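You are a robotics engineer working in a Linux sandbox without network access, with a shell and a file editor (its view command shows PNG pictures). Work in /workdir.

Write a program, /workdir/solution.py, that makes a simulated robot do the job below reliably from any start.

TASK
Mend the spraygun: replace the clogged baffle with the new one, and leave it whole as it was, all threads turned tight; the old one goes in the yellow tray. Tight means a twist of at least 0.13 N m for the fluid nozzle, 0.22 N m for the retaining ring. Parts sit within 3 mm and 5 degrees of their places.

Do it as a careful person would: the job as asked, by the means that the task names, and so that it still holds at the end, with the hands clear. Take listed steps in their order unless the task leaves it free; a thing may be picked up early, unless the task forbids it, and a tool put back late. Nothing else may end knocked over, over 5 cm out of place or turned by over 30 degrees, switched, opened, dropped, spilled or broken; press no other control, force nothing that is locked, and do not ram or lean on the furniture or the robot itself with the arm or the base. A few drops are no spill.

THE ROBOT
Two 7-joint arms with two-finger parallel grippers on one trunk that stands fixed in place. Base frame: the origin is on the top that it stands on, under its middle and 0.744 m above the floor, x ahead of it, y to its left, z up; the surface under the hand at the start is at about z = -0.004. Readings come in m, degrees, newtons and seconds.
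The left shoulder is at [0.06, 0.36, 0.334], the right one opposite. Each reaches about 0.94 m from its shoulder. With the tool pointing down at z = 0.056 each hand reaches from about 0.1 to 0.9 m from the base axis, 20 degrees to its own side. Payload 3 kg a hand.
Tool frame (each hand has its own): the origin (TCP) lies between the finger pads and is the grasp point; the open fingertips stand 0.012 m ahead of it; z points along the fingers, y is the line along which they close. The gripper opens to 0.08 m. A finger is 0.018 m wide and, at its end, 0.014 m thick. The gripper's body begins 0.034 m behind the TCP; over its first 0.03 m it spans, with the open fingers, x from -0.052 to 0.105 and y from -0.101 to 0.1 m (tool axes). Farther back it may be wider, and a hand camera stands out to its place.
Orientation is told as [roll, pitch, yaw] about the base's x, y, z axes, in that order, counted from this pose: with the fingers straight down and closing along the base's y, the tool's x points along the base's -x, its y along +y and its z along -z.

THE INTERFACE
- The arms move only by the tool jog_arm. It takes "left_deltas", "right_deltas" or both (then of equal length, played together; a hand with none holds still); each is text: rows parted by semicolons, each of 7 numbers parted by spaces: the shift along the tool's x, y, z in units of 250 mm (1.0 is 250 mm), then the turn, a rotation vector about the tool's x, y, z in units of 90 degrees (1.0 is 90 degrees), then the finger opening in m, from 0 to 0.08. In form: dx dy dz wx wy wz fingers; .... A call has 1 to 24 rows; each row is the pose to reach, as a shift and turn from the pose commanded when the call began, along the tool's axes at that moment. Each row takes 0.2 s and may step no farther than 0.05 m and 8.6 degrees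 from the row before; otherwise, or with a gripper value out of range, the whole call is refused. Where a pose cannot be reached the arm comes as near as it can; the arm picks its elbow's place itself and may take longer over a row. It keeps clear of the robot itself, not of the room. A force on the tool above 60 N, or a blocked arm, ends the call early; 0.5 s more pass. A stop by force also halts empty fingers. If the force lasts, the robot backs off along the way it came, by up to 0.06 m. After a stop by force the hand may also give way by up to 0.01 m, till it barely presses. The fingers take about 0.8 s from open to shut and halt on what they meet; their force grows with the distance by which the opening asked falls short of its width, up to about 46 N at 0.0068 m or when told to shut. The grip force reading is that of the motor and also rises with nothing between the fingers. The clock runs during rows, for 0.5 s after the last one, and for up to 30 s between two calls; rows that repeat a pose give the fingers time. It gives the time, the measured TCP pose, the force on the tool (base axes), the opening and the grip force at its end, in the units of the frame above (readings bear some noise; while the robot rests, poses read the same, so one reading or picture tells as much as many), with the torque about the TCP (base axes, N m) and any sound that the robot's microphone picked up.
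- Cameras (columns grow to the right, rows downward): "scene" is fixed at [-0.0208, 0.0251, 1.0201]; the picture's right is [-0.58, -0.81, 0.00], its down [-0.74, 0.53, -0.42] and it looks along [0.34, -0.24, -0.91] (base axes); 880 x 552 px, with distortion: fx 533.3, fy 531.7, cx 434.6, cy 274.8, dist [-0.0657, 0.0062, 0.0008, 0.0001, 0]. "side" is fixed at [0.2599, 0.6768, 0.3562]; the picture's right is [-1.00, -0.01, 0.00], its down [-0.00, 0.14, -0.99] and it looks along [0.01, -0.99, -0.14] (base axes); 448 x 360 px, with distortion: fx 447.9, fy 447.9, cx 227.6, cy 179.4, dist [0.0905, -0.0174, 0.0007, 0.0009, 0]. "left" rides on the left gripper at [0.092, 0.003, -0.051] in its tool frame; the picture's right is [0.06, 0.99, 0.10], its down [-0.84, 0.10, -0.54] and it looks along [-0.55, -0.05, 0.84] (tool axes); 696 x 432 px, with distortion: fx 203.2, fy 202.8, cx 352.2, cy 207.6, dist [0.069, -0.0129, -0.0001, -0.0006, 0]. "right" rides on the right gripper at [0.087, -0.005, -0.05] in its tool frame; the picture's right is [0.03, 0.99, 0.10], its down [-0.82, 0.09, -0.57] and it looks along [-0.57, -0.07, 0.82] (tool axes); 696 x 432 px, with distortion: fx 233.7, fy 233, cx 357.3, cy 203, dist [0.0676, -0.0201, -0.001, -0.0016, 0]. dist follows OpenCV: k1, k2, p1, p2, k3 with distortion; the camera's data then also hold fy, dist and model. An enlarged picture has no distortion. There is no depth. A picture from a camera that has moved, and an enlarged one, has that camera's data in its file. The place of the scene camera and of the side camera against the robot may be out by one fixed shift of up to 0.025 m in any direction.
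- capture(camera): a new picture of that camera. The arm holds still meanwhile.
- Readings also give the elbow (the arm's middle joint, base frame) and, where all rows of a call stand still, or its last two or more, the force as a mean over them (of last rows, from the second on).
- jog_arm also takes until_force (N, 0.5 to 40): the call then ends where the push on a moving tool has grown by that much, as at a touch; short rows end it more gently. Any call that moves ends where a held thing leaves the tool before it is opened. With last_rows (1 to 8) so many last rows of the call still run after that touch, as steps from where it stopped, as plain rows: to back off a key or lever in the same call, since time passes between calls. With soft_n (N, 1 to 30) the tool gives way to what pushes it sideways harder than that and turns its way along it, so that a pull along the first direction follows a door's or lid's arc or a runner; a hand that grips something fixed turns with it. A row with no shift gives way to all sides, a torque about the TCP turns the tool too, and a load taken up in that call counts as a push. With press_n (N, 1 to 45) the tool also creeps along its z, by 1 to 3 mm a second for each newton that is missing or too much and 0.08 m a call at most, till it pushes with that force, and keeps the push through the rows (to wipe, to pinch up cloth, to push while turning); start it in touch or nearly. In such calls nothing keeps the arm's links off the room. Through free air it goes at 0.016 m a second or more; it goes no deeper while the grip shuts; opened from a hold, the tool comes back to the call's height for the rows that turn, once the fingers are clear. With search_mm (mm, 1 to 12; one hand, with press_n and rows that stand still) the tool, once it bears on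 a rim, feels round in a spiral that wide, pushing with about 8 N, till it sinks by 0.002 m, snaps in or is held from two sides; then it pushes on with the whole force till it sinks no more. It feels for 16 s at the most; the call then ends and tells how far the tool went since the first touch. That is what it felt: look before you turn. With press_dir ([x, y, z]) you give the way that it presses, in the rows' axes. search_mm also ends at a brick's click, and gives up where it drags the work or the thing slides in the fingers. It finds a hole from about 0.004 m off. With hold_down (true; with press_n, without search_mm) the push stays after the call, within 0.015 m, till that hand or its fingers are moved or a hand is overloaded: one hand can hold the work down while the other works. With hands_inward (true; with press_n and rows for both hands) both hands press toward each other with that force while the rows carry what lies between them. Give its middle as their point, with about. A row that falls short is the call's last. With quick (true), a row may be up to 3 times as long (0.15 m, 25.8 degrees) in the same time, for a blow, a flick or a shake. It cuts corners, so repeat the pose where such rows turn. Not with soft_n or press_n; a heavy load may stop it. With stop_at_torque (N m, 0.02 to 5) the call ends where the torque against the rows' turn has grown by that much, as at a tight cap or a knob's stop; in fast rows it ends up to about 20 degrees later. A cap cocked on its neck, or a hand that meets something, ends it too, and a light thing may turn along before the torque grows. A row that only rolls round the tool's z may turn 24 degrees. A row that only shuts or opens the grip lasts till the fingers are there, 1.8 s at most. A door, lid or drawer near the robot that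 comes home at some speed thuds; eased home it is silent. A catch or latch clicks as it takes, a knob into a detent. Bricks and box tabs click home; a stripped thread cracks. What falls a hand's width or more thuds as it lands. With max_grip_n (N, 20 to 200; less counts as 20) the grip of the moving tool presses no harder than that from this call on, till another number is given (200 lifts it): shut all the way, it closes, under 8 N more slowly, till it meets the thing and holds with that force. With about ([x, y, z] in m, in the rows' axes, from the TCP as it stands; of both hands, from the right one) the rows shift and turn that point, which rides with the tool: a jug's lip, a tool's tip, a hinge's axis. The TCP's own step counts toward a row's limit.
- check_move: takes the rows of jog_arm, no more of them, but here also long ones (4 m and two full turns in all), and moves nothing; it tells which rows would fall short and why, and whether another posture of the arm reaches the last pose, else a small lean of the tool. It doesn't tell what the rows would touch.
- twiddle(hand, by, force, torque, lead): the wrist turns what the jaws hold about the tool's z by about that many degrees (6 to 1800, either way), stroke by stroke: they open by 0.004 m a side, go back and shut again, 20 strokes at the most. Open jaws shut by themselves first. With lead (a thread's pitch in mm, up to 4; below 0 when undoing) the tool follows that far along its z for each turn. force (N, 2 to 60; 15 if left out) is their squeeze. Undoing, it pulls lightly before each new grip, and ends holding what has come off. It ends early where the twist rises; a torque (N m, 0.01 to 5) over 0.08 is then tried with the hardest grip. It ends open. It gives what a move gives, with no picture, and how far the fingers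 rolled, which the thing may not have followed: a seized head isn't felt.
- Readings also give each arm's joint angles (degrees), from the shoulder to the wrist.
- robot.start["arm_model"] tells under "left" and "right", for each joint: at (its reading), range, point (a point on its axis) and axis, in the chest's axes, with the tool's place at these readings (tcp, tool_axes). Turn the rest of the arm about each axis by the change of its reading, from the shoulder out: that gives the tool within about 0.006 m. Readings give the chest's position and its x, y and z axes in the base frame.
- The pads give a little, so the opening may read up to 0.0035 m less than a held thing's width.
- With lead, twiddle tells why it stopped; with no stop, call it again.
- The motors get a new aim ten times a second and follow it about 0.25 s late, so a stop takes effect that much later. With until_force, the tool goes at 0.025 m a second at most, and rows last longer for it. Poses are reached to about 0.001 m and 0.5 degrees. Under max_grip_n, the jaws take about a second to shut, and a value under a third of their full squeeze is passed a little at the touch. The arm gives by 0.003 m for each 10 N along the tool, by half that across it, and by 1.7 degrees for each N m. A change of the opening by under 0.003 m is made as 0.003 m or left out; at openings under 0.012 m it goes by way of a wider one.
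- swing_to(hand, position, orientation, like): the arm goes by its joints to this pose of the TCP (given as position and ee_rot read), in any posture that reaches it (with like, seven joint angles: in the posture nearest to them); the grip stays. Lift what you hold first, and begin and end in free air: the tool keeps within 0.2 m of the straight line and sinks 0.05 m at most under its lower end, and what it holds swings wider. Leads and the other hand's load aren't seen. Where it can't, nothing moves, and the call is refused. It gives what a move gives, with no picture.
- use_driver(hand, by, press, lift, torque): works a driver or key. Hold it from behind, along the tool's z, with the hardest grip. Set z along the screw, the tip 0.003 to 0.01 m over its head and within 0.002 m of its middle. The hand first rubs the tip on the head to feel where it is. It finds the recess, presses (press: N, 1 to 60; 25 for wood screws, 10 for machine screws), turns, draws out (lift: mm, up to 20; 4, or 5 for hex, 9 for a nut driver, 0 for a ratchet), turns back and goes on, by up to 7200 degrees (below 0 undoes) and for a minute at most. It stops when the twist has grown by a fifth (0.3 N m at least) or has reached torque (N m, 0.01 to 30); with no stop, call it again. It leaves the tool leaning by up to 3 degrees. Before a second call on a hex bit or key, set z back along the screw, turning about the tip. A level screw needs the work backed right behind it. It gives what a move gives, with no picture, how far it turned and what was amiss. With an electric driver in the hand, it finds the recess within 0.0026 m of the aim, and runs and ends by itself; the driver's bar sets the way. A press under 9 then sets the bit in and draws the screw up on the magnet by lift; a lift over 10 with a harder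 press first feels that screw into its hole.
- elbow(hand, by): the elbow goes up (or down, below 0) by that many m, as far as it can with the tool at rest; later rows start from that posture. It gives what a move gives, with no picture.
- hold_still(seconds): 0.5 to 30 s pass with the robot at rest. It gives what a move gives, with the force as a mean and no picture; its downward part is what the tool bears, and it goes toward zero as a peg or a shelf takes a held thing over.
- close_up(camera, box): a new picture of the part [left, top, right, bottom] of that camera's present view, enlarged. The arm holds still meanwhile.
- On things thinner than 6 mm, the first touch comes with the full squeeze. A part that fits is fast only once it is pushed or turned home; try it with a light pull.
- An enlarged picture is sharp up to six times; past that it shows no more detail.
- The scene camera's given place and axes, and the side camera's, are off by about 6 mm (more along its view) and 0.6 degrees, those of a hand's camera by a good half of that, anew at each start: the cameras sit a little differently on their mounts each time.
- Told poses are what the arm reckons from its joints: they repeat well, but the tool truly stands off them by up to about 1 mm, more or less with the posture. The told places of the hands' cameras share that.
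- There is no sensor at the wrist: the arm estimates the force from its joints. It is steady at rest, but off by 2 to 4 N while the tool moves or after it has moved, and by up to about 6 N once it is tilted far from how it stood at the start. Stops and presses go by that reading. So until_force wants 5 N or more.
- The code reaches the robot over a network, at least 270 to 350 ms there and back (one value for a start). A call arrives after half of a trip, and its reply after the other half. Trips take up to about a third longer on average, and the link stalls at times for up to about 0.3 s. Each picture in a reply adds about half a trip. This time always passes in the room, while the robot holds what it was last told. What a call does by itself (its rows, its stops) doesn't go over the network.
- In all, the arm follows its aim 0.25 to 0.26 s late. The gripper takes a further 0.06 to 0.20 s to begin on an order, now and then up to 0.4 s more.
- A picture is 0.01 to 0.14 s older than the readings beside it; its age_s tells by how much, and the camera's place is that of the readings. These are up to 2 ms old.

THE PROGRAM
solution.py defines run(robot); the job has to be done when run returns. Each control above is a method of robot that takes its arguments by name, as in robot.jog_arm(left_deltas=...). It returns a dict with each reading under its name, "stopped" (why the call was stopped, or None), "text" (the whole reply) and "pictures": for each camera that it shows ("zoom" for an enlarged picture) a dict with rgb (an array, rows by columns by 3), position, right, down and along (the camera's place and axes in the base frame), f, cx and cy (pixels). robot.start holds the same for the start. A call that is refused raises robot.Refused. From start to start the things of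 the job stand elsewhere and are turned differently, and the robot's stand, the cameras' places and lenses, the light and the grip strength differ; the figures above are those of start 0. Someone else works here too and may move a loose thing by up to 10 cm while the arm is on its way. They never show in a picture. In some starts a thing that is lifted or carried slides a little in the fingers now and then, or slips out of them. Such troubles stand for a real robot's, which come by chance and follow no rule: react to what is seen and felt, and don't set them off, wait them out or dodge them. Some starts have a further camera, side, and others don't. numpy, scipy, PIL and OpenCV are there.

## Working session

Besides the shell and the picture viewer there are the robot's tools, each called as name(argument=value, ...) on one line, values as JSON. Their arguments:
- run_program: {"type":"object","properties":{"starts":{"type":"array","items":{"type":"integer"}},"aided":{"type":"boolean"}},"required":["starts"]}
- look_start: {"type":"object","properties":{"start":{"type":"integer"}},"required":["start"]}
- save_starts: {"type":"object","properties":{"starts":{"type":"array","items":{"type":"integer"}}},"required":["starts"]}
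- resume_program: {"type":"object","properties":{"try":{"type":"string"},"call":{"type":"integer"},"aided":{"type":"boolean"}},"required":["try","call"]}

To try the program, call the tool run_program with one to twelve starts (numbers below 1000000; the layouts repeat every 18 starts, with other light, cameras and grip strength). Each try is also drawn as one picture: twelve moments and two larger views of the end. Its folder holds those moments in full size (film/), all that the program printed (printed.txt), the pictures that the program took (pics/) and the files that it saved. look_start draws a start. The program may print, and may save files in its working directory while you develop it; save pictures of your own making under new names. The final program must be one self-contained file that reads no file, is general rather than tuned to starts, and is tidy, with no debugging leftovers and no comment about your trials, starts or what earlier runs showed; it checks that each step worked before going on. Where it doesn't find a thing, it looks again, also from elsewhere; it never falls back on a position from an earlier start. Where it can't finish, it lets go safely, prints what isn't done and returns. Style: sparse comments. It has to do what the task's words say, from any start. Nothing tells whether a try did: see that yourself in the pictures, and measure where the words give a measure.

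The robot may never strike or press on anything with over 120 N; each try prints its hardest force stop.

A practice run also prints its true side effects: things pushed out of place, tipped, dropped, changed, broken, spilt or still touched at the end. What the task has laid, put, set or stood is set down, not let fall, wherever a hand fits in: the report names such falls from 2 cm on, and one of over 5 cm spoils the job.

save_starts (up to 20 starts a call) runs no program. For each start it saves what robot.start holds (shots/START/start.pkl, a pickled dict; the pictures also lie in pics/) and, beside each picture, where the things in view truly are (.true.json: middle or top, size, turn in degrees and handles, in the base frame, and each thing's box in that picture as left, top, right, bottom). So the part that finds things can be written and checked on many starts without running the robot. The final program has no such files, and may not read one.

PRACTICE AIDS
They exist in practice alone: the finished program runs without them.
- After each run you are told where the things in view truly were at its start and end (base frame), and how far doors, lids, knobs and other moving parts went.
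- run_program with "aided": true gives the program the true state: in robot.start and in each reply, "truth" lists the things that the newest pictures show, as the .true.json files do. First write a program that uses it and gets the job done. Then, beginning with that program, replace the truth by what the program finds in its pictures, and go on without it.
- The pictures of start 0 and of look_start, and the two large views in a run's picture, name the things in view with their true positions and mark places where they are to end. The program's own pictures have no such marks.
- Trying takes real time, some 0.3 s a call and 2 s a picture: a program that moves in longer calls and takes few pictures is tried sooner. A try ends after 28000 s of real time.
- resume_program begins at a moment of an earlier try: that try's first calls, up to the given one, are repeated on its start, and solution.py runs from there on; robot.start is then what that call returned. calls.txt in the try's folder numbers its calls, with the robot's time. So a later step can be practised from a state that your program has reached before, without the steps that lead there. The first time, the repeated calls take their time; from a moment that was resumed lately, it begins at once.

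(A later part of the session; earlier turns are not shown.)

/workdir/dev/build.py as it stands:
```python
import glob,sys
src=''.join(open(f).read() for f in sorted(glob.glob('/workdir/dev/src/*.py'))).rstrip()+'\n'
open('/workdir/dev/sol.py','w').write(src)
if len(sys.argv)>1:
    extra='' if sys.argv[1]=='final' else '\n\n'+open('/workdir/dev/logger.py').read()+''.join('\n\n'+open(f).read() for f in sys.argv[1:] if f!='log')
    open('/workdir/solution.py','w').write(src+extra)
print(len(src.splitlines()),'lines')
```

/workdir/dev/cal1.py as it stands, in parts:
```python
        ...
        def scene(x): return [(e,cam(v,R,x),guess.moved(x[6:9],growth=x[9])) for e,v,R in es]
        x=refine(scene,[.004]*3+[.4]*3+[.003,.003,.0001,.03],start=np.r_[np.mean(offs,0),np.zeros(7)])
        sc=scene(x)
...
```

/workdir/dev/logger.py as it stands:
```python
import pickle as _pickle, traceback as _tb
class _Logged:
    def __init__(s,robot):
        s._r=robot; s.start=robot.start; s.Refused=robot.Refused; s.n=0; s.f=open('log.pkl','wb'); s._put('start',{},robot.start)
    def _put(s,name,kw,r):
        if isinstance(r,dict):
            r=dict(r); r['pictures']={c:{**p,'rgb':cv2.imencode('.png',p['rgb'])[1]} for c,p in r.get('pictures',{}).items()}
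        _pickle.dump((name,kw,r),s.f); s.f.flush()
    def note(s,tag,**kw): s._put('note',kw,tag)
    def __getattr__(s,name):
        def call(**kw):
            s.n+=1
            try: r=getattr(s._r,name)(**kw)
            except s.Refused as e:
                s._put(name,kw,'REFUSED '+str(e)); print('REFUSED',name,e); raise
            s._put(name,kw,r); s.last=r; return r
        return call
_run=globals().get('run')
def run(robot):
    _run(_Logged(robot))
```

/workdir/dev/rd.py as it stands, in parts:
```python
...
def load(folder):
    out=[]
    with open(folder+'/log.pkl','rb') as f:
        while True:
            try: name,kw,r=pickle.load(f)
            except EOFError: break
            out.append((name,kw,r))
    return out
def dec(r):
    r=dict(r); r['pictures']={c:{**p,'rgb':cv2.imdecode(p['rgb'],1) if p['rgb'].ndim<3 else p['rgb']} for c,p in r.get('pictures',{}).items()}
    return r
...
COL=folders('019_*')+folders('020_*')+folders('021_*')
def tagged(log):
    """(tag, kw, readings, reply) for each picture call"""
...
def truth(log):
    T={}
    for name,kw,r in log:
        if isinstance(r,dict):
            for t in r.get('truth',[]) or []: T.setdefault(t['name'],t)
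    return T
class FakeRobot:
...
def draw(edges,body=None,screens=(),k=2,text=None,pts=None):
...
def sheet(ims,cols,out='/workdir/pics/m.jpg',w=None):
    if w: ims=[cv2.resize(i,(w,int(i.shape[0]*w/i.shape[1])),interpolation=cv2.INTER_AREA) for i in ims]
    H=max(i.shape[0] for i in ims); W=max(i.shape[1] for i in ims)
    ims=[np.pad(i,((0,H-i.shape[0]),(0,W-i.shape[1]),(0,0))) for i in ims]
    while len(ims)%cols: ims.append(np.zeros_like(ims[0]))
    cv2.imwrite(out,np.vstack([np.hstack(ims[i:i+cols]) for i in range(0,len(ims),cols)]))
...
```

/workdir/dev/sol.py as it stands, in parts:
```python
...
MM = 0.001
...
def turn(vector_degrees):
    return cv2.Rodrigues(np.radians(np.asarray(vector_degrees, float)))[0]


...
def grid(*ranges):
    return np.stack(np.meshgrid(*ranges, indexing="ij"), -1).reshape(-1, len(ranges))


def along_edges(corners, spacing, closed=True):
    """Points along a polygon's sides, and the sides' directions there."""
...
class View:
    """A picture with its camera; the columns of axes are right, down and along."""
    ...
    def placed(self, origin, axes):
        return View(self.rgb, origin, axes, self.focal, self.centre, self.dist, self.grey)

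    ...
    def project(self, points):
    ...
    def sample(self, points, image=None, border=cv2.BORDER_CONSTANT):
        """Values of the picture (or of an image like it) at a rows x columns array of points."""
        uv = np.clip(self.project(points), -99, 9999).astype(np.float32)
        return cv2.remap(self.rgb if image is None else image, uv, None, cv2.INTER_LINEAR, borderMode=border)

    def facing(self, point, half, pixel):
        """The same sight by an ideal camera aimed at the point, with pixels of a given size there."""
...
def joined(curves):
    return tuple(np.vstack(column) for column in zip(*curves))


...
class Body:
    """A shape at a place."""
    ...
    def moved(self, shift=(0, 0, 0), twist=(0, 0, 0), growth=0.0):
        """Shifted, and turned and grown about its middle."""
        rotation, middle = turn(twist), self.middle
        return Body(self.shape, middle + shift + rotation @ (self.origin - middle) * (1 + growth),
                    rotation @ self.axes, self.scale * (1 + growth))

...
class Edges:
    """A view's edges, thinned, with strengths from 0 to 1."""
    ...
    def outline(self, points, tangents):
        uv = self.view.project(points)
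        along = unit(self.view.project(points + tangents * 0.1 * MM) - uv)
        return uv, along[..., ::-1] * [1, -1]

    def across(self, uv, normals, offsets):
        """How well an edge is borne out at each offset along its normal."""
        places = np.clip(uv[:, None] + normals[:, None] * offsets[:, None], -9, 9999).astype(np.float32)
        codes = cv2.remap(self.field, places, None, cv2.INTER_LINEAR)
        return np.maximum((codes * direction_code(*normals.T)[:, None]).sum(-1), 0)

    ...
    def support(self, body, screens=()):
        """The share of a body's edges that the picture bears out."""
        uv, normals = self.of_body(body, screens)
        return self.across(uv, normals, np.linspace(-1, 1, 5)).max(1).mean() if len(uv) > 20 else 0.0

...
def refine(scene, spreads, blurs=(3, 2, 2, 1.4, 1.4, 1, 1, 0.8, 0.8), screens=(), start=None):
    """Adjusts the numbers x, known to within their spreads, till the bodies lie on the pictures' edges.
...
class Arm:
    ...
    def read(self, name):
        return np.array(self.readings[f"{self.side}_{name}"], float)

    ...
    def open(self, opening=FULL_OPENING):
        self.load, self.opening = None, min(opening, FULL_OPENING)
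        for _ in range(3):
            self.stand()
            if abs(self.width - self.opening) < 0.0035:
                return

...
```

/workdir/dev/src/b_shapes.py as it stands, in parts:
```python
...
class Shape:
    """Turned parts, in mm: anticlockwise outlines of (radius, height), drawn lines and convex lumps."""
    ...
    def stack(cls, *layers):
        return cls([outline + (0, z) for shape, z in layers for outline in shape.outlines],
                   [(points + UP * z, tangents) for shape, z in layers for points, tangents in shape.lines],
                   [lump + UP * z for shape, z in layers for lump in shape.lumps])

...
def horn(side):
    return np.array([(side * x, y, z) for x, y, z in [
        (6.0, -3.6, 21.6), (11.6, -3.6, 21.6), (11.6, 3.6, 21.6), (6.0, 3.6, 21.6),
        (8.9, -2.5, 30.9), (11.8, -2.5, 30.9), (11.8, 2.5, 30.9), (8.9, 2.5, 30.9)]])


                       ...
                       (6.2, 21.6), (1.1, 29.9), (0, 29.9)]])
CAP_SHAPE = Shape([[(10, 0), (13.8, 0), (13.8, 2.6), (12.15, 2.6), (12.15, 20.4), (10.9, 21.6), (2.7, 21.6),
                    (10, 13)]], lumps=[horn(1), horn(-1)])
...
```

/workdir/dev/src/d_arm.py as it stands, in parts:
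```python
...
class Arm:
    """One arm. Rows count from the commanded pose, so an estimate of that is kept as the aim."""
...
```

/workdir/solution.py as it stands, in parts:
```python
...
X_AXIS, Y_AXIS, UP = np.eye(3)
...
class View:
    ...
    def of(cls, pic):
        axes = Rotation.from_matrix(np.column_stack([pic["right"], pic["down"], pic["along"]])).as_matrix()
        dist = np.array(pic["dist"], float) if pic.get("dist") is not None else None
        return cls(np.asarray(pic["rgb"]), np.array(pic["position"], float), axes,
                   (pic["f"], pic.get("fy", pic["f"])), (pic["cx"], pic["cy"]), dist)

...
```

View /workdir/pics/m.jpg

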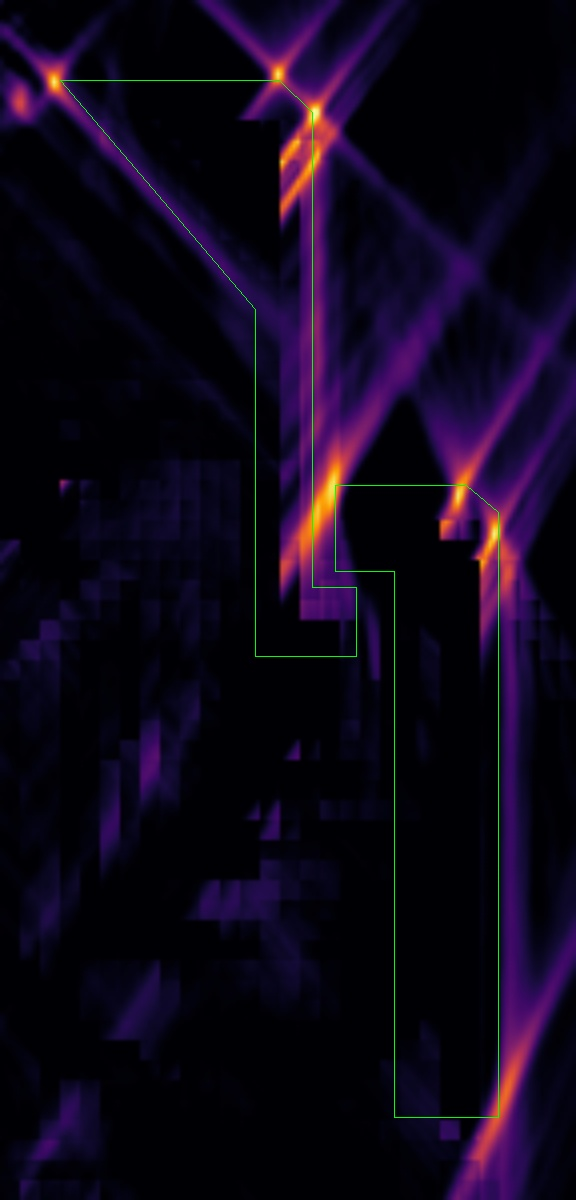

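```bash
cd /workdir && python3 - <<'EOF'
import re
p='dev/src/b_shapes.py'; s=open(p).read()
s=s.replace("""        (6.0, -3.6, 21.6), (11.6, -3.6, 21.6), (11.6, 3.6, 21.6), (6.0, 3.6, 21.6),
        (8.9, -2.5, 30.9), (11.8, -2.5, 30.9), (11.8, 2.5, 30.9), (8.9, 2.5, 30.9)]])""","""        (4.55, -4, 21.8), (11, -4, 21.8), (11, 4, 21.8), (4.55, 4, 21.8),
        (7.75, -2.7, 29.9), (10.5, -2.7, 29.9), (10.5, 2.7, 29.9), (7.75, 2.7, 29.9)]])""")
s=s[:s.index('CAP_SHAPE =')]+"""CAP_SHAPE = Shape([[(10, 0), (13.8, 0), (13.8, 2.6), (12.2, 2.6), (12.2, 20.35), (10.85, 21.8), (2.5, 21.8),
                    (10, 13)]], lumps=[horn(1), horn(-1)])
RING_SHAPE = Shape([[(15.2, 0), (18.6, 0), (19.35, 0.9), (19.35, 20.6), (18.95, 21.9), (17.65, 23.4), (12.85, 23.4),
                     (12.85, 20.5), (15.2, 20.5)]])
HEAD_SHAPE = Shape.stack((CAP_SHAPE, 10.3), (RING_SHAPE, -7.0))


"""
open(p,'w').write(s)
s=open('dev/cal1.py').read().replace('[.003,.003,.0001,.03]','[.003,.003,.0001,.0005]'); open('dev/cal1.py','w').write(s)
EOF
python3 dev/build.py; python3 dev/cal1.py | awk 'NR<6'
cat > /tmp/t.py <<'EOF'
import sys,time; sys.path.insert(0,'/workdir/dev')
from rd import *; from sol import *
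np.set_printoptions(precision=2,suppress=True,linewidth=200)
D=pickle.load(open('/tmp/cal1.pkl','rb'))
X=np.array([d['x'] for d in D]); print(X[:,:3].mean(0)*1000,X[:,:3].std(0)*1000,X[:,3:6].mean(0),X[:,3:6].std(0))
ims=[]
for plane in ('x9','z-5','y0'):
  for kk in(-1,1):
    acc=0
    for d in D:
        for v,p,R,w,k in d['fingers']:
            if k!=kk: continue
            a=np.arange(-15,25,.1)
            A,B=np.meshgrid(a,a)
            P={'x9':np.stack([0*A+9,A,B],-1),'z-5':np.stack([B-5,A,0*A-5],-1),'y0':np.stack([A-5,0*A,B],-1)}[plane]*MM
            P[...,1]=(P[...,1]+w/2)*k
            im=v.sample(p+P@R.T).astype('f4'); acc=acc+np.sqrt(im/255)*255
    im=(acc/len(D)).astype(np.uint8)
    for t in range(0,400,50): im[t,::4]=(0,0,255); im[::4,t]=(0,0,255)
    ims.append(im)
sheet(ims[0::2]+ims[1::2],3)
EOF
python3 /tmp/t.py
```

```text
705 lines
36 left [-4.67 -3.65  7.34] [ 0.11 -0.08 -0.17] [ 0.21 -0.44  0.01] 1.0 0.0 [0.65, 0.63, 0.67]
36 right [-2.61 -2.26 -3.31] [-0.2  -0.13 -0.04] [-0.06 -0.2   0.  ] 1.0 -0.0 [0.65, 0.64, 0.65]
37 left [ 1.37 -2.95  3.66] [-0.58 -0.    0.25] [0.36 0.25 0.  ] 1.097 -0.0 [0.62, 0.63, 0.6]
37 right [-1.41 -3.39 11.42] [-0.21 -0.32  0.06] [0.48 0.   0.01] 1.097 0.0 [0.63, 0.63, 0.61]
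38 left [-3.17  0.39  2.71] [ 0.02 -0.31 -0.09] [-0.06  0.29  0.  ] 1.0 0.0 [0.63, 0.61, 0.65]
[-1.85 -0.88  3.79] [2.73 2.79 4.43] [ 0.01 -0.26  0.  ] [0.23 0.18 0.17]
```

View /workdir/pics/m.jpg

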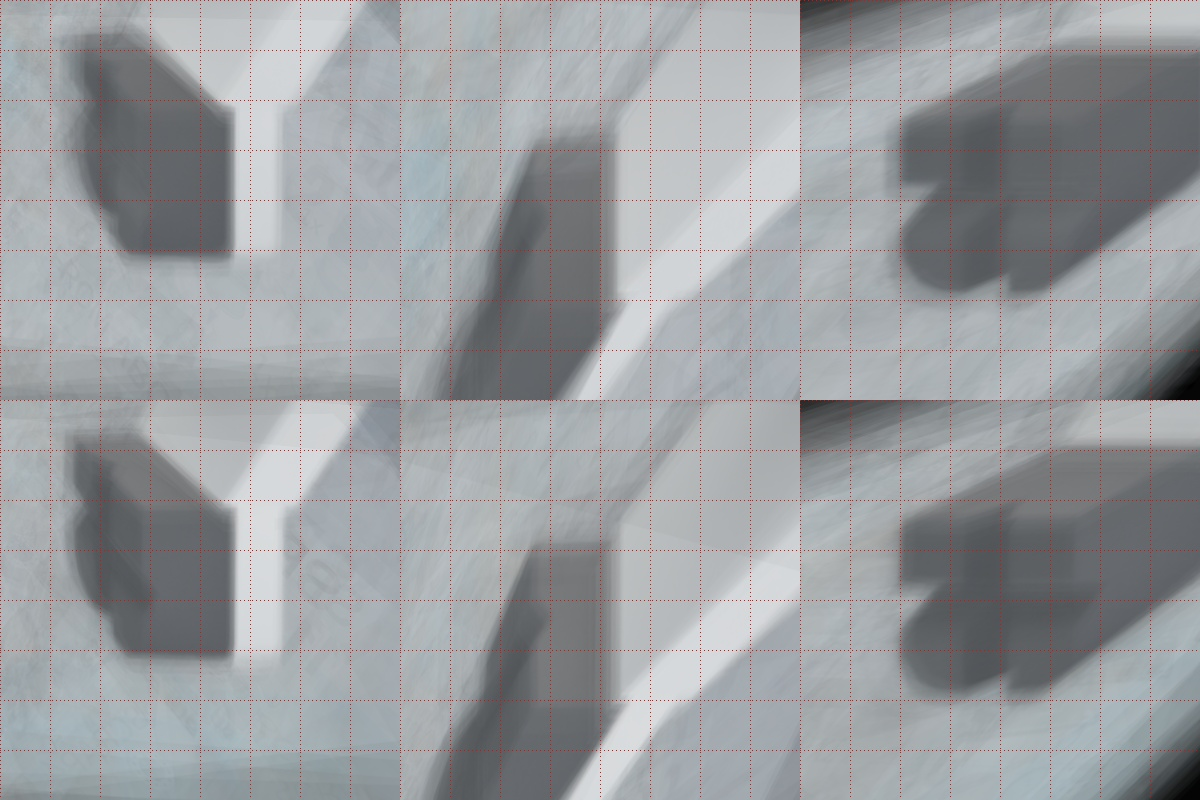

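```bash
cd /workdir && cat > dev/cal2.py <<'EOF'
import sys,time; sys.path.insert(0,'/workdir/dev')
from rd import *; from sol import *
np.set_printoptions(precision=2,suppress=True,linewidth=200)
D=pickle.load(open('/tmp/cal1.pkl','rb'))
class Wire:
    low=high=0;radius=12
    def __init__(s,lines): s.e=joined([along_edges(l,0.8,False) for l in lines])
    def edges(s,eye): return s.e
def lines(p,k):
    w,zt,t1,t2,xt,ztip,zb,g=p
    L=[[(w,t1,zt+1),(w,t1,7)],[(-w+.5,t2,zb),(w-.5,t2,zb)],[(-w,.3,zt),(-w,t2-.5,zt)],[(xt,1,ztip),(xt,t1-1,ztip)],[(-w,0,zt),(-w,0,g)],[(w,.3,zt),(w,t2-.5,zt)]]
    return [np.array(l)*[1,k,1] for l in L]
p=np.array([8.75,-6.5,8.6,7.7,8.4,9,-6.5,0.])
def cam(v,R,x): return v.placed(v.origin+R@x[:3],turn(R@x[3:6])@v.axes)
for d in D:
    d['fe']=[]
    for v,pt,R,w,k in d['fingers']:
        o=pt+R@[0,k*w/2,0]; e=Edges(v.facing(o+R@[0,k*.004,.002],0.02,0.2*MM),0.04); d['fe'].append((e,e.view,R,o,k))
    d['y']=np.array([1.25*MM,0,-2.5*MM,0,0,0,0,0,0,.019])
    log=load(d['f']); rb=FakeRobot(log)
    Rs=[Arm(rb,d['side'],rd).axes for tag,tk,rd,kw,r in tagged(log) if tag=='head' and tk['side']==d['side']]
    d['he']=[(Edges(v),v,R,Body(HEAD_SHAPE,o,a,s)) for (v,o,a,s),R in zip(d['head'],Rs)]
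for it in range(3):
    W={k:Wire(lines(p,k)) for k in(-1,1)}
    for d in D:
        def fsc(x): return [(e,cam(v,R,x),Body(W[k],o,R)) for e,v,R,o,k in d['fe']]
        def scene(x): return fsc(x)+[(e,cam(v,R,x),b.moved(x[6:9],growth=x[9])) for e,v,R,b in d['he']]
        d['y']=refine(scene,[.01]*3+[.6]*3+[.003,.003,.01,.05],start=d['y'],blurs=(4,3,2,1.5,1,1) if it==0 else (1.5,1,1))
    def cost(p,blur):
        o=np.linspace(-2*blur,2*blur,9); g=np.exp(-.5*(o/blur)**2); W={k:Wire(lines(p,k)).e for k in(-1,1)}; c=[]
        for d in D:
            for e,v,R,oo,k in d['fe']: c.append((e.across(*e.outline(oo+W[k][0]*MM@R.T,W[k][1]@R.T),o)@g).mean()/g.sum())
        return -np.mean(c)
    free=[0,1,2,3,5]
    def c2(q,blur): pp=p.copy(); pp[free]=q; return cost(pp,blur)
    for blur in(2,1): 
        r=optimize.minimize(c2,p[free],args=(blur,),method='L-BFGS-B',options=dict(eps=.02,maxiter=15)); p[free]=r.x
    Y=np.array([d['y'] for d in D]); X=np.array([d['x'] for d in D])
    print(p,r.fun,'\n shift',(X+Y)[:,:3].mean(0)*1000,(X+Y)[:,:3].std(0)*1000,'twist',(X+Y)[:,3:6].mean(0),(X+Y)[:,3:6].std(0),'\n head',(X+Y)[:,6:9].mean(0)*1000,(X+Y)[:,6:9].std(0)*1000,'growth%',Y[:,9].mean()*100,Y[:,9].std()*100)
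for d in D: print(d['f'][-2:],d['side'],(d['x']+d['y'])[6:9]*1000,round(d['he'][0][3].scale,3),round(d['he'][0][3].scale*(1+d['y'][9]),3),[round(float(e.support(Body(W[k],o,R))),2) for e,v,R,o,k in d['fe']])
sheet([draw(e,Body(W[k],o,R)) for d in D[:16:3] for e,v,R,o,k in d['fe']],4)
EOF
time python3 dev/cal2.py
```

```text
[ 8.85 -6.41  8.61  7.66  8.4   8.78 -6.5   0.  ] -0.38228206814257326 
 shift [-1.36 -0.8   0.79] [2.82 2.79 4.49] twist [-0.01 -0.29  0.08] [0.26 0.21 0.24] 
 head [-0.01 -0.05  2.46] [0.4  0.4  0.69] growth% 0.5183120385652729 0.47044237588459065
[ 8.85 -6.41  8.61  7.66  8.4   8.79 -6.5   0.  ] -0.38351352647634784 
 shift [-1.33 -0.79  0.8 ] [2.82 2.79 4.48] twist [-0.01 -0.3   0.08] [0.26 0.22 0.24] 
 head [-0.01 -0.05  2.45] [0.4  0.4  0.69] growth% 0.5303860038807826 0.4710484408343261
[ 8.85 -6.41  8.61  7.66  8.4   8.79 -6.5   0.  ] -0.38358290583653576 
 shift [-1.32 -0.79  0.8 ] [2.82 2.79 4.49] twist [-0.01 -0.3   0.08] [0.26 0.22 0.24] 
 head [-0.01 -0.05  2.45] [0.4  0.4  0.69] growth% 0.5332050384908877 0.47189547075013416
36 left [ 0.21 -0.45  1.89] 1.0 1.003 [0.61, 0.71]
36 right [-0.07 -0.2   2.72] 1.0 0.996 [0.76, 0.69]
37 left [0.34 0.25 2.92] 1.097 1.109 [0.63, 0.74]
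37 right [0.47 0.   3.24] 1.097 1.102 [0.73, 0.71]
38 left [-0.07  0.29  1.85] 1.0 1.004 [0.62, 0.74]
38 right [0.51 0.55 2.85] 1.0 1.001 [0.73, 0.67]
39 left [-0.22  0.02  1.74] 1.007 1.012 [0.62, 0.6]
39 right [-0.16 -0.64  2.35] 1.007 1.008 [0.77, 0.69]
40 left [ 0.54 -0.01  2.02] 1.058 1.077 [0.69, 0.71]
40 right [0.93 0.52 4.35] 1.058 1.065 [0.72, 0.62]
41 left [-0.61 -0.1   2.36] 1.0 1.009 [0.66, 0.66]
41 right [-0.06  0.42  3.86] 1.0 1.003 [0.73, 0.69]
42 left [-0.42  0.09  3.89] 1.091 1.095 [0.63, 0.7]
42 right [0.11 0.23 2.71] 1.091 1.105 [0.55, 0.61]
43 left [-0.33 -0.44  1.77] 1.104 1.104 [0.68, 0.65]
43 right [-0.4  -0.83  2.61] 1.104 1.104 [0.77, 0.76]
44 left [-0.27  0.22  1.46] 1.091 1.101 [0.65, 0.72]
44 right [-0.34  0.25  1.77] 1.091 1.094 [0.74, 0.7]
45 left [-0.46 -0.57  2.86] 1.013 1.016 [0.76, 0.68]
45 right [-0.74 -0.66  1.86] 1.013 1.018 [0.8, 0.71]
46 right [-0.1   0.01  2.38] 1.032 1.031 [0.77, 0.63]
47 left [-0.5  -0.59  1.37] 1.104 1.118 [0.7, 0.46]
47 right [ 0.33 -0.35  2.5 ] 1.104 1.107 [0.77, 0.67]
48 left [-0.03 -0.31  1.47] 1.052 1.068 [0.62, 0.77]
48 right [-0.67  0.47  3.34] 1.052 1.06 [0.78, 0.69]
49 left [ 0.03 -0.29  1.96] 1.11 1.121 [0.65, 0.71]
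49 right [ 0.14 -0.24  2.76] 1.11 1.117 [0.59, 0.65]
50 left [0.78 0.22 2.65] 1.13 1.13 [0.66, 0.71]
50 right [ 0.59 -0.14  2.36] 1.13 1.136 [0.75, 0.69]
51 left [-0.03  0.58  2.42] 1.097 1.106 [0.62, 0.66]
51 right [-0.05 -0.24  1.85] 1.097 1.1 [0.71, 0.66]
52 left [-0.18 -0.32  2.89] 1.045 1.049 [0.7, 0.66]
52 right [-0.04 -0.48  1.98] 1.045 1.056 [0.76, 0.74]
53 left [0.26 0.57 2.2 ] 1.032 1.037 [0.6, 0.7]
53 right [0.31 0.56 2.53] 1.032 1.036 [0.79, 0.67]
real	0m30.787s
user	0m28.154s
sys	0m3.077s
```

View /workdir/pics/m.jpg

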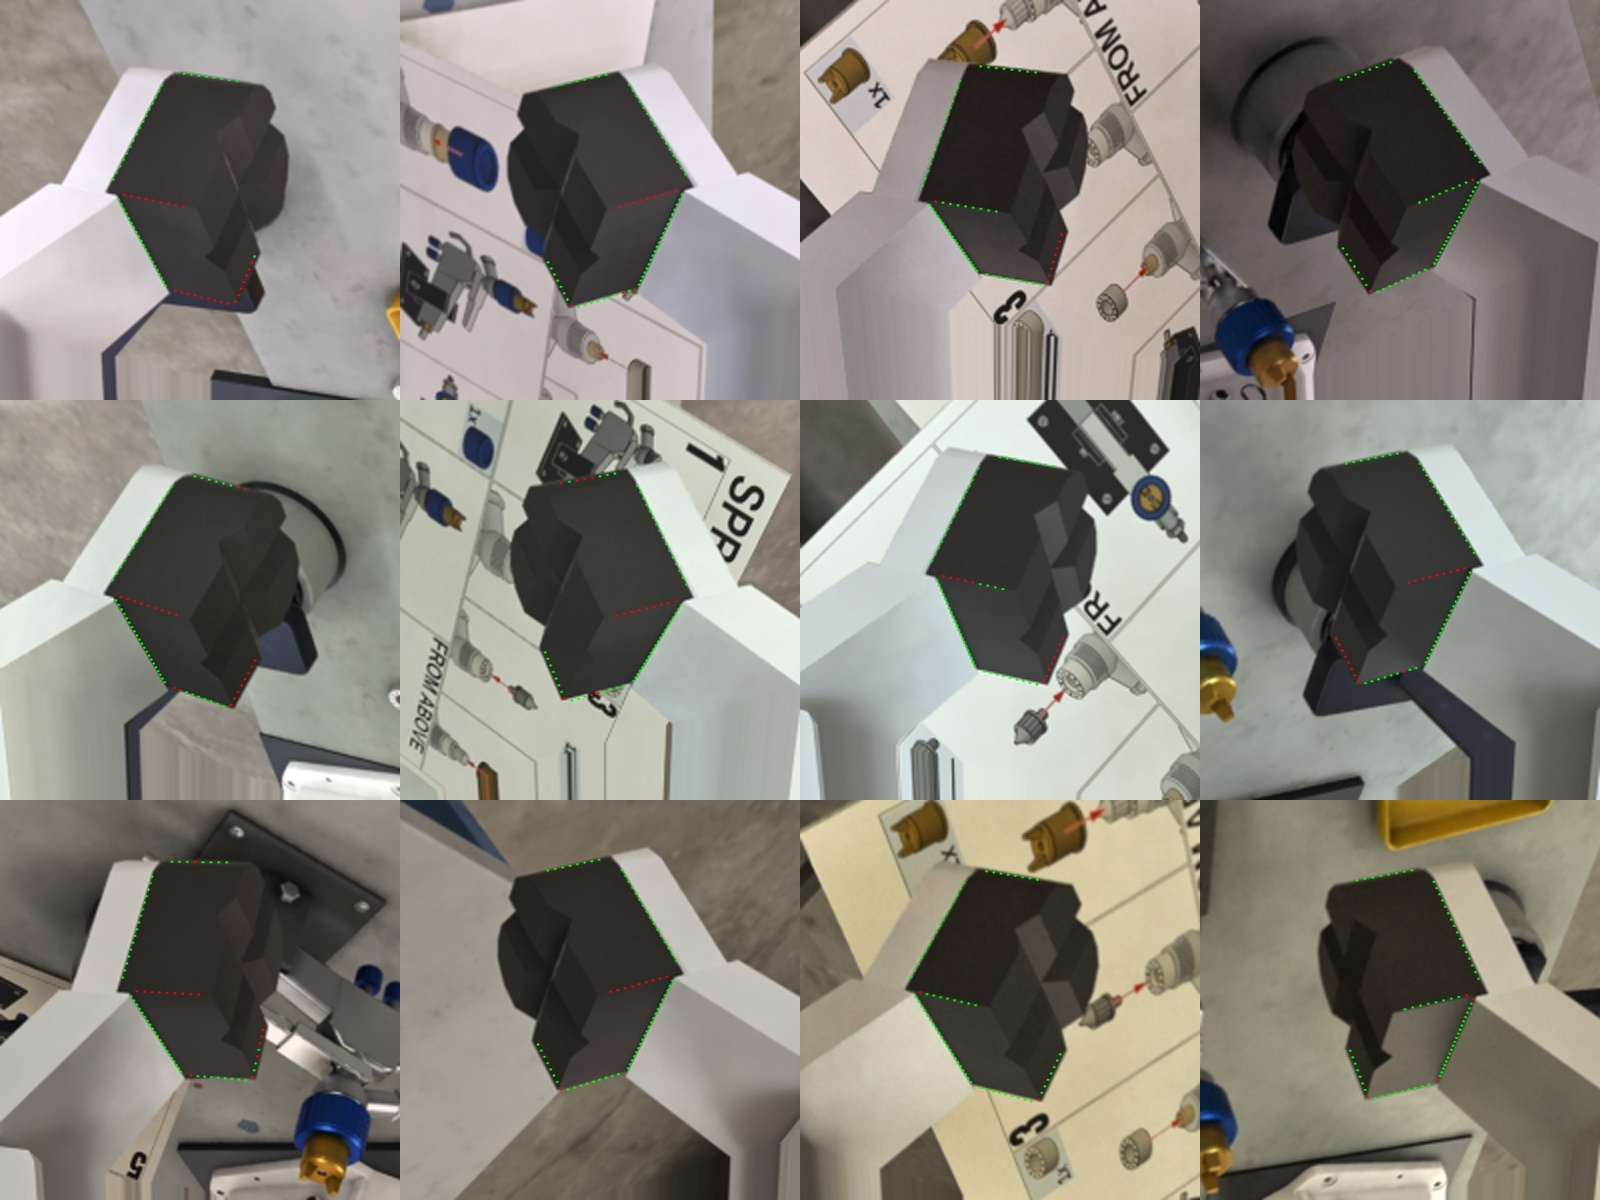

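```bash
cd /workdir
cat > /tmp/t.py <<'EOF'
import sys,time; sys.path.insert(0,'/workdir/dev')
from rd import *; from sol import *
ims=[]
G=grid(np.arange(.75,-.15,-.002),np.arange(.6,-.6,-.002),[0.]).reshape(450,600,3)
for f in [COL[i] for i in (1,6,10,11)]:
    log=load(f)
    for tag,tk,rd,kw,r in tagged(log)[:3]:
        v=View.of(dec(r)['pictures'][kw['camera']])
        im=v.sample(G).astype('f4'); g=np.median(im[150:320,150:450].reshape(-1,3),0)
        ims.append(np.clip(im/g*140,0,255).astype('u1')[...,::-1])
sheet(ims,3)
EOF
python3 /tmp/t.py
```

```text
(no output)
```

View /workdir/pics/m.jpg

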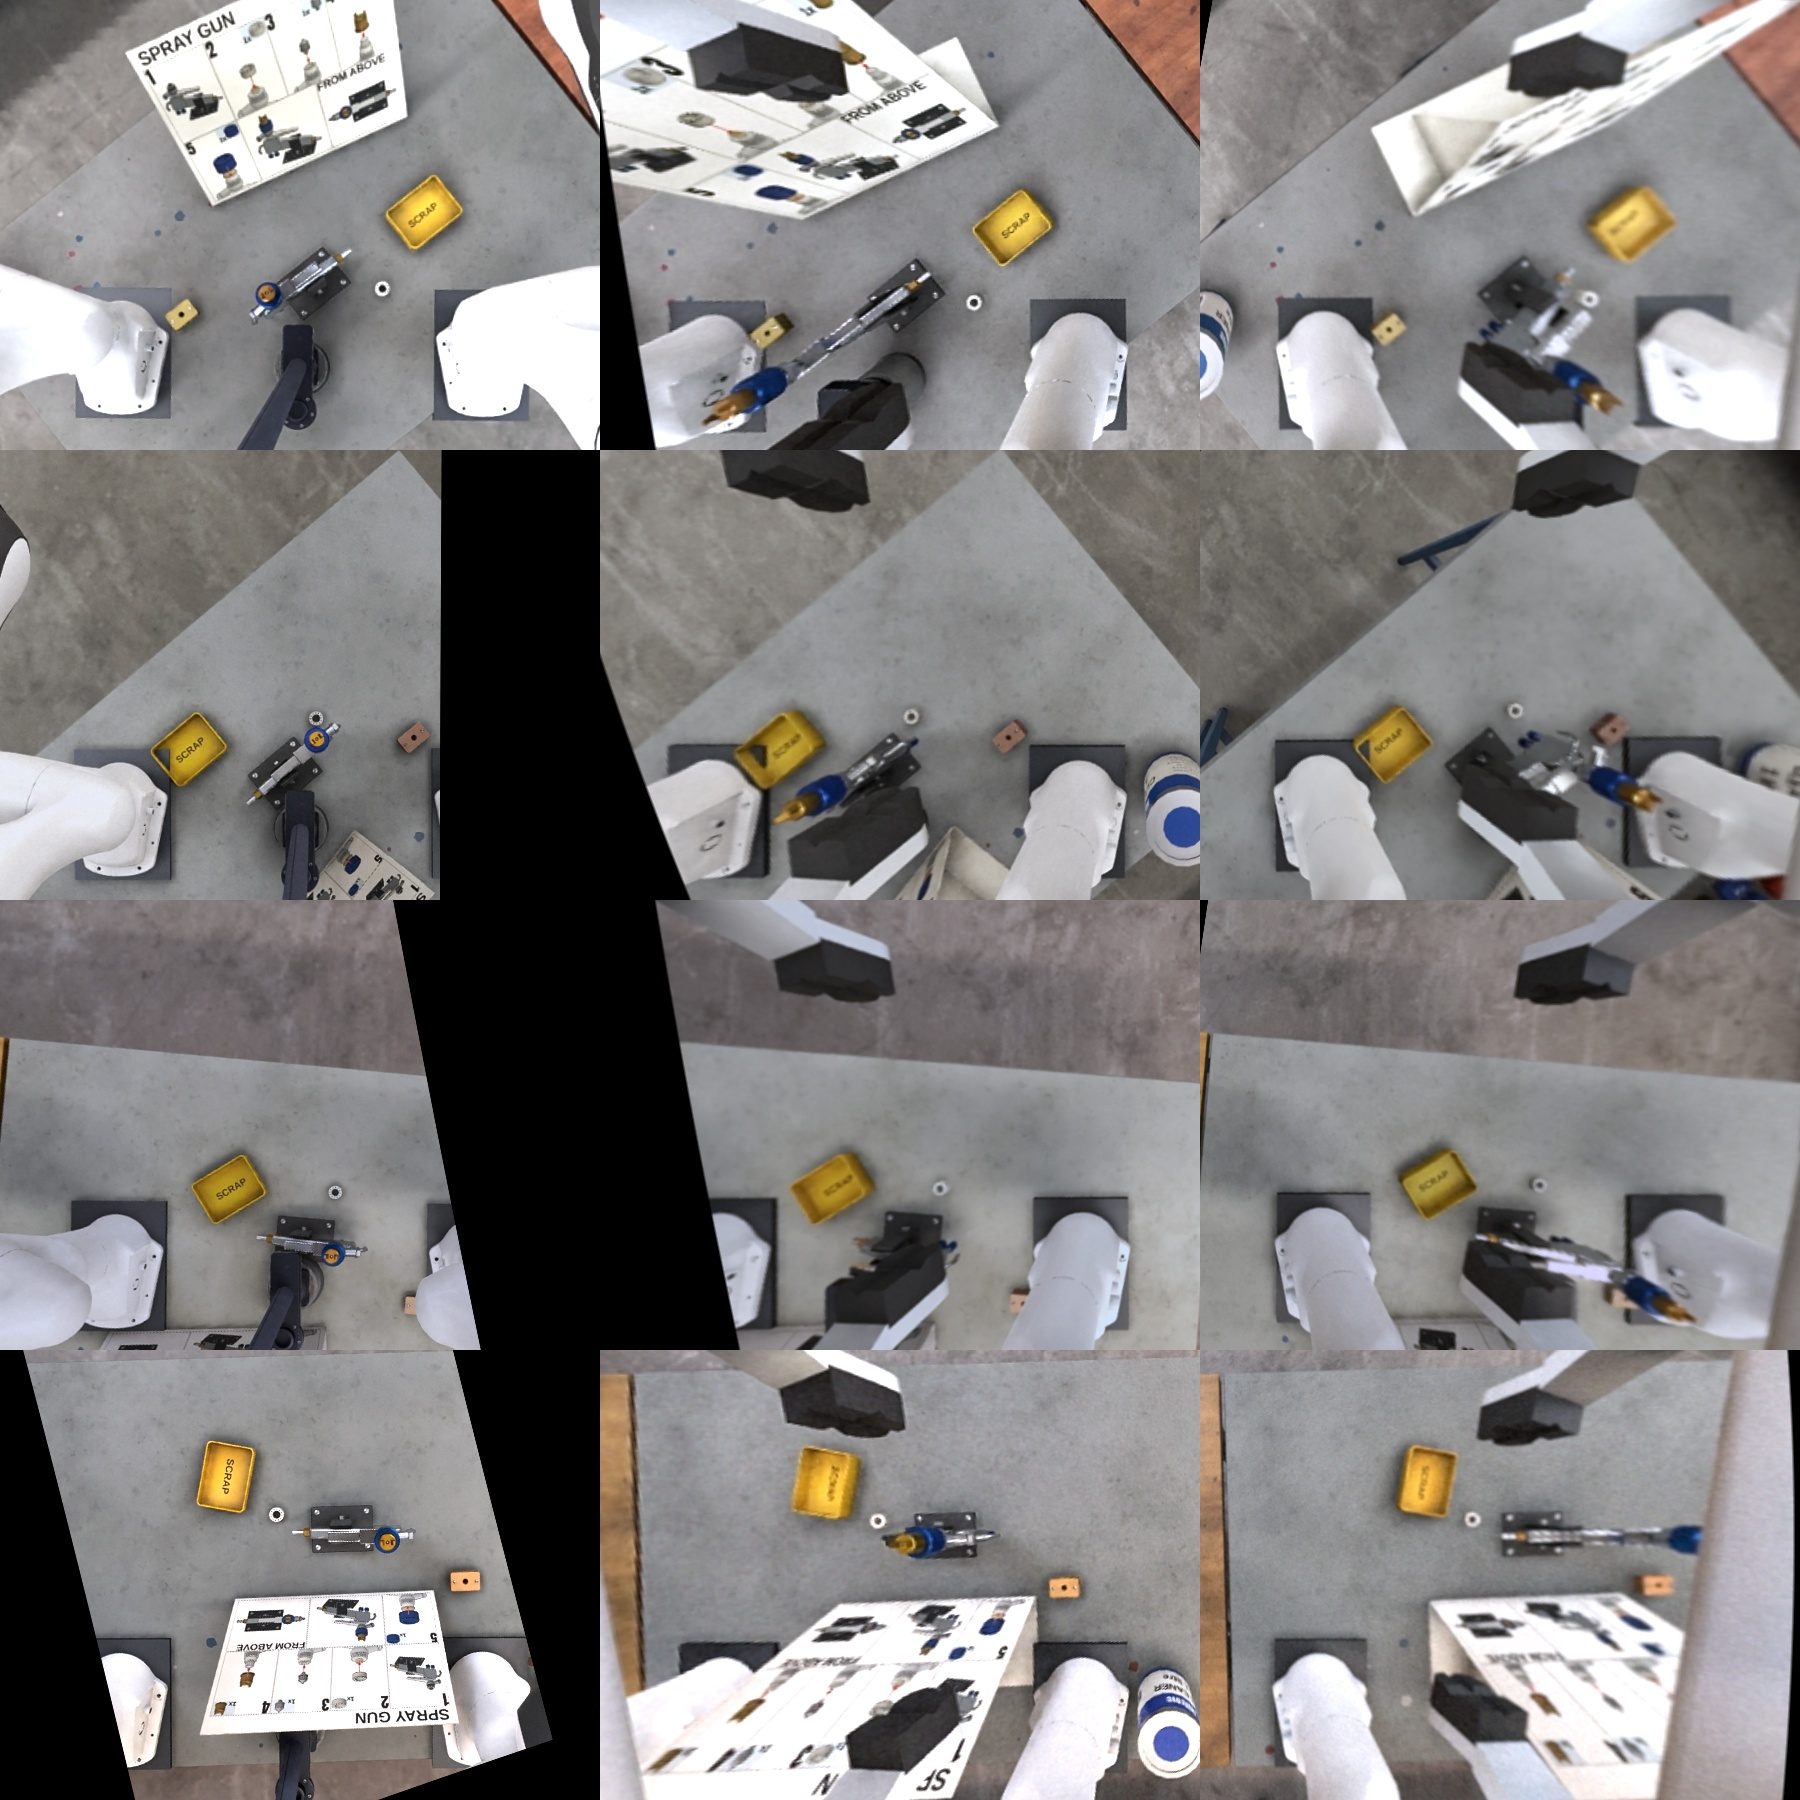

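```bash
cd /workdir && cat > /tmp/t.py <<'EOF'
import sys,time,json; sys.path.insert(0,'/workdir/dev')
from rd import *; from sol import *
np.set_printoptions(precision=3,suppress=True,linewidth=200)
D={(d['f'],d['side']):d['x'] for d in pickle.load(open('/tmp/cal1.pkl','rb'))}
ims=[];ims2=[]
for f in COL:
    log=load(f); T=truth(log); rb=FakeRobot(log)
    tz=T['baffle']['foot_top_z'][0]; s=(T['retaining ring']['foot_top_z'][1]-tz)/.154
    print(f[-2:],round(s,3),T['baffle']['size'],T['baffle']['tilt'],T['yellow tray']['size'],T.get('leaflet',{}).get('size'))
    h=np.array(T['air cap']['centre']); h[2]=tz; R=turn(UP*T['air cap']['yaw'])
    best=None
    for tag,tk,rd,kw,r in tagged(log):
        if tag=='wide':
            v=View.of(dec(r)['pictures'][kw['camera']]); A=Arm(rb,kw['camera'],rd).axes; x=D[f,kw['camera']]
            v=v.placed(v.origin+A@x[:3],turn(A@x[3:6])@v.axes)
            G=h+grid(np.arange(-.25,-.1,.0005),np.arange(0,.15,.0005),[0.014]).reshape(300,300,3)*s@R.T
            im=v.sample(G); q=np.linalg.norm(v.project(G[150,150])-v.centre+[0,60])
            if best is None or q<best[0]: best=(q,im)
    im=best[1][...,::-1].copy(); im[::100,::3]=255; im[::3,::100]=255; ims.append(im)
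sheet(ims,6)
EOF
python3 /tmp/t.py
```

```text
36 1.0 [0.025, 0.025, 0.01] 0 [0.121, 0.088] [0.44, 0.202, 0.278]
37 1.097 [0.027, 0.027, 0.011] 0 [0.118, 0.088] [0.424, 0.194, 0.268]
38 1.0 [0.025, 0.025, 0.01] 0 [0.119, 0.092] [0.443, 0.203, 0.28]
39 1.006 [0.025, 0.025, 0.01] 0 [0.121, 0.089] [0.389, 0.178, 0.246]
40 1.058 [0.026, 0.026, 0.011] 0 [0.115, 0.09] [0.439, 0.201, 0.277]
41 1.0 [0.025, 0.025, 0.01] 0 [0.12, 0.092] [0.448, 0.205, 0.283]
42 1.091 [0.027, 0.027, 0.011] 0 [0.119, 0.089] [0.392, 0.18, 0.248]
43 1.104 [0.027, 0.027, 0.011] 0 [0.116, 0.091] [0.425, 0.195, 0.268]
44 1.091 [0.027, 0.027, 0.011] 0 [0.12, 0.092] [0.415, 0.19, 0.262]
45 1.013 [0.025, 0.025, 0.01] 0 [0.122, 0.092] [0.402, 0.184, 0.254]
46 1.032 [0.025, 0.025, 0.011] 0 [0.116, 0.087] [0.431, 0.198, 0.272]
47 1.104 [0.027, 0.027, 0.011] 0 [0.123, 0.088] [0.396, 0.181, 0.25]
48 1.052 [0.026, 0.026, 0.011] 0 [0.123, 0.092] [0.441, 0.202, 0.278]
49 1.11 [0.028, 0.028, 0.011] 0 [0.119, 0.089] [0.439, 0.201, 0.277]
50 1.13 [0.028, 0.028, 0.012] 0 [0.122, 0.089] [0.419, 0.192, 0.265]
51 1.097 [0.027, 0.027, 0.011] 0 [0.117, 0.091] [0.39, 0.179, 0.247]
52 1.045 [0.026, 0.026, 0.011] 0 [0.122, 0.089] [0.388, 0.178, 0.245]
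53 1.032 [0.026, 0.026, 0.011] 0 [0.116, 0.088] [0.395, 0.181, 0.249]
```

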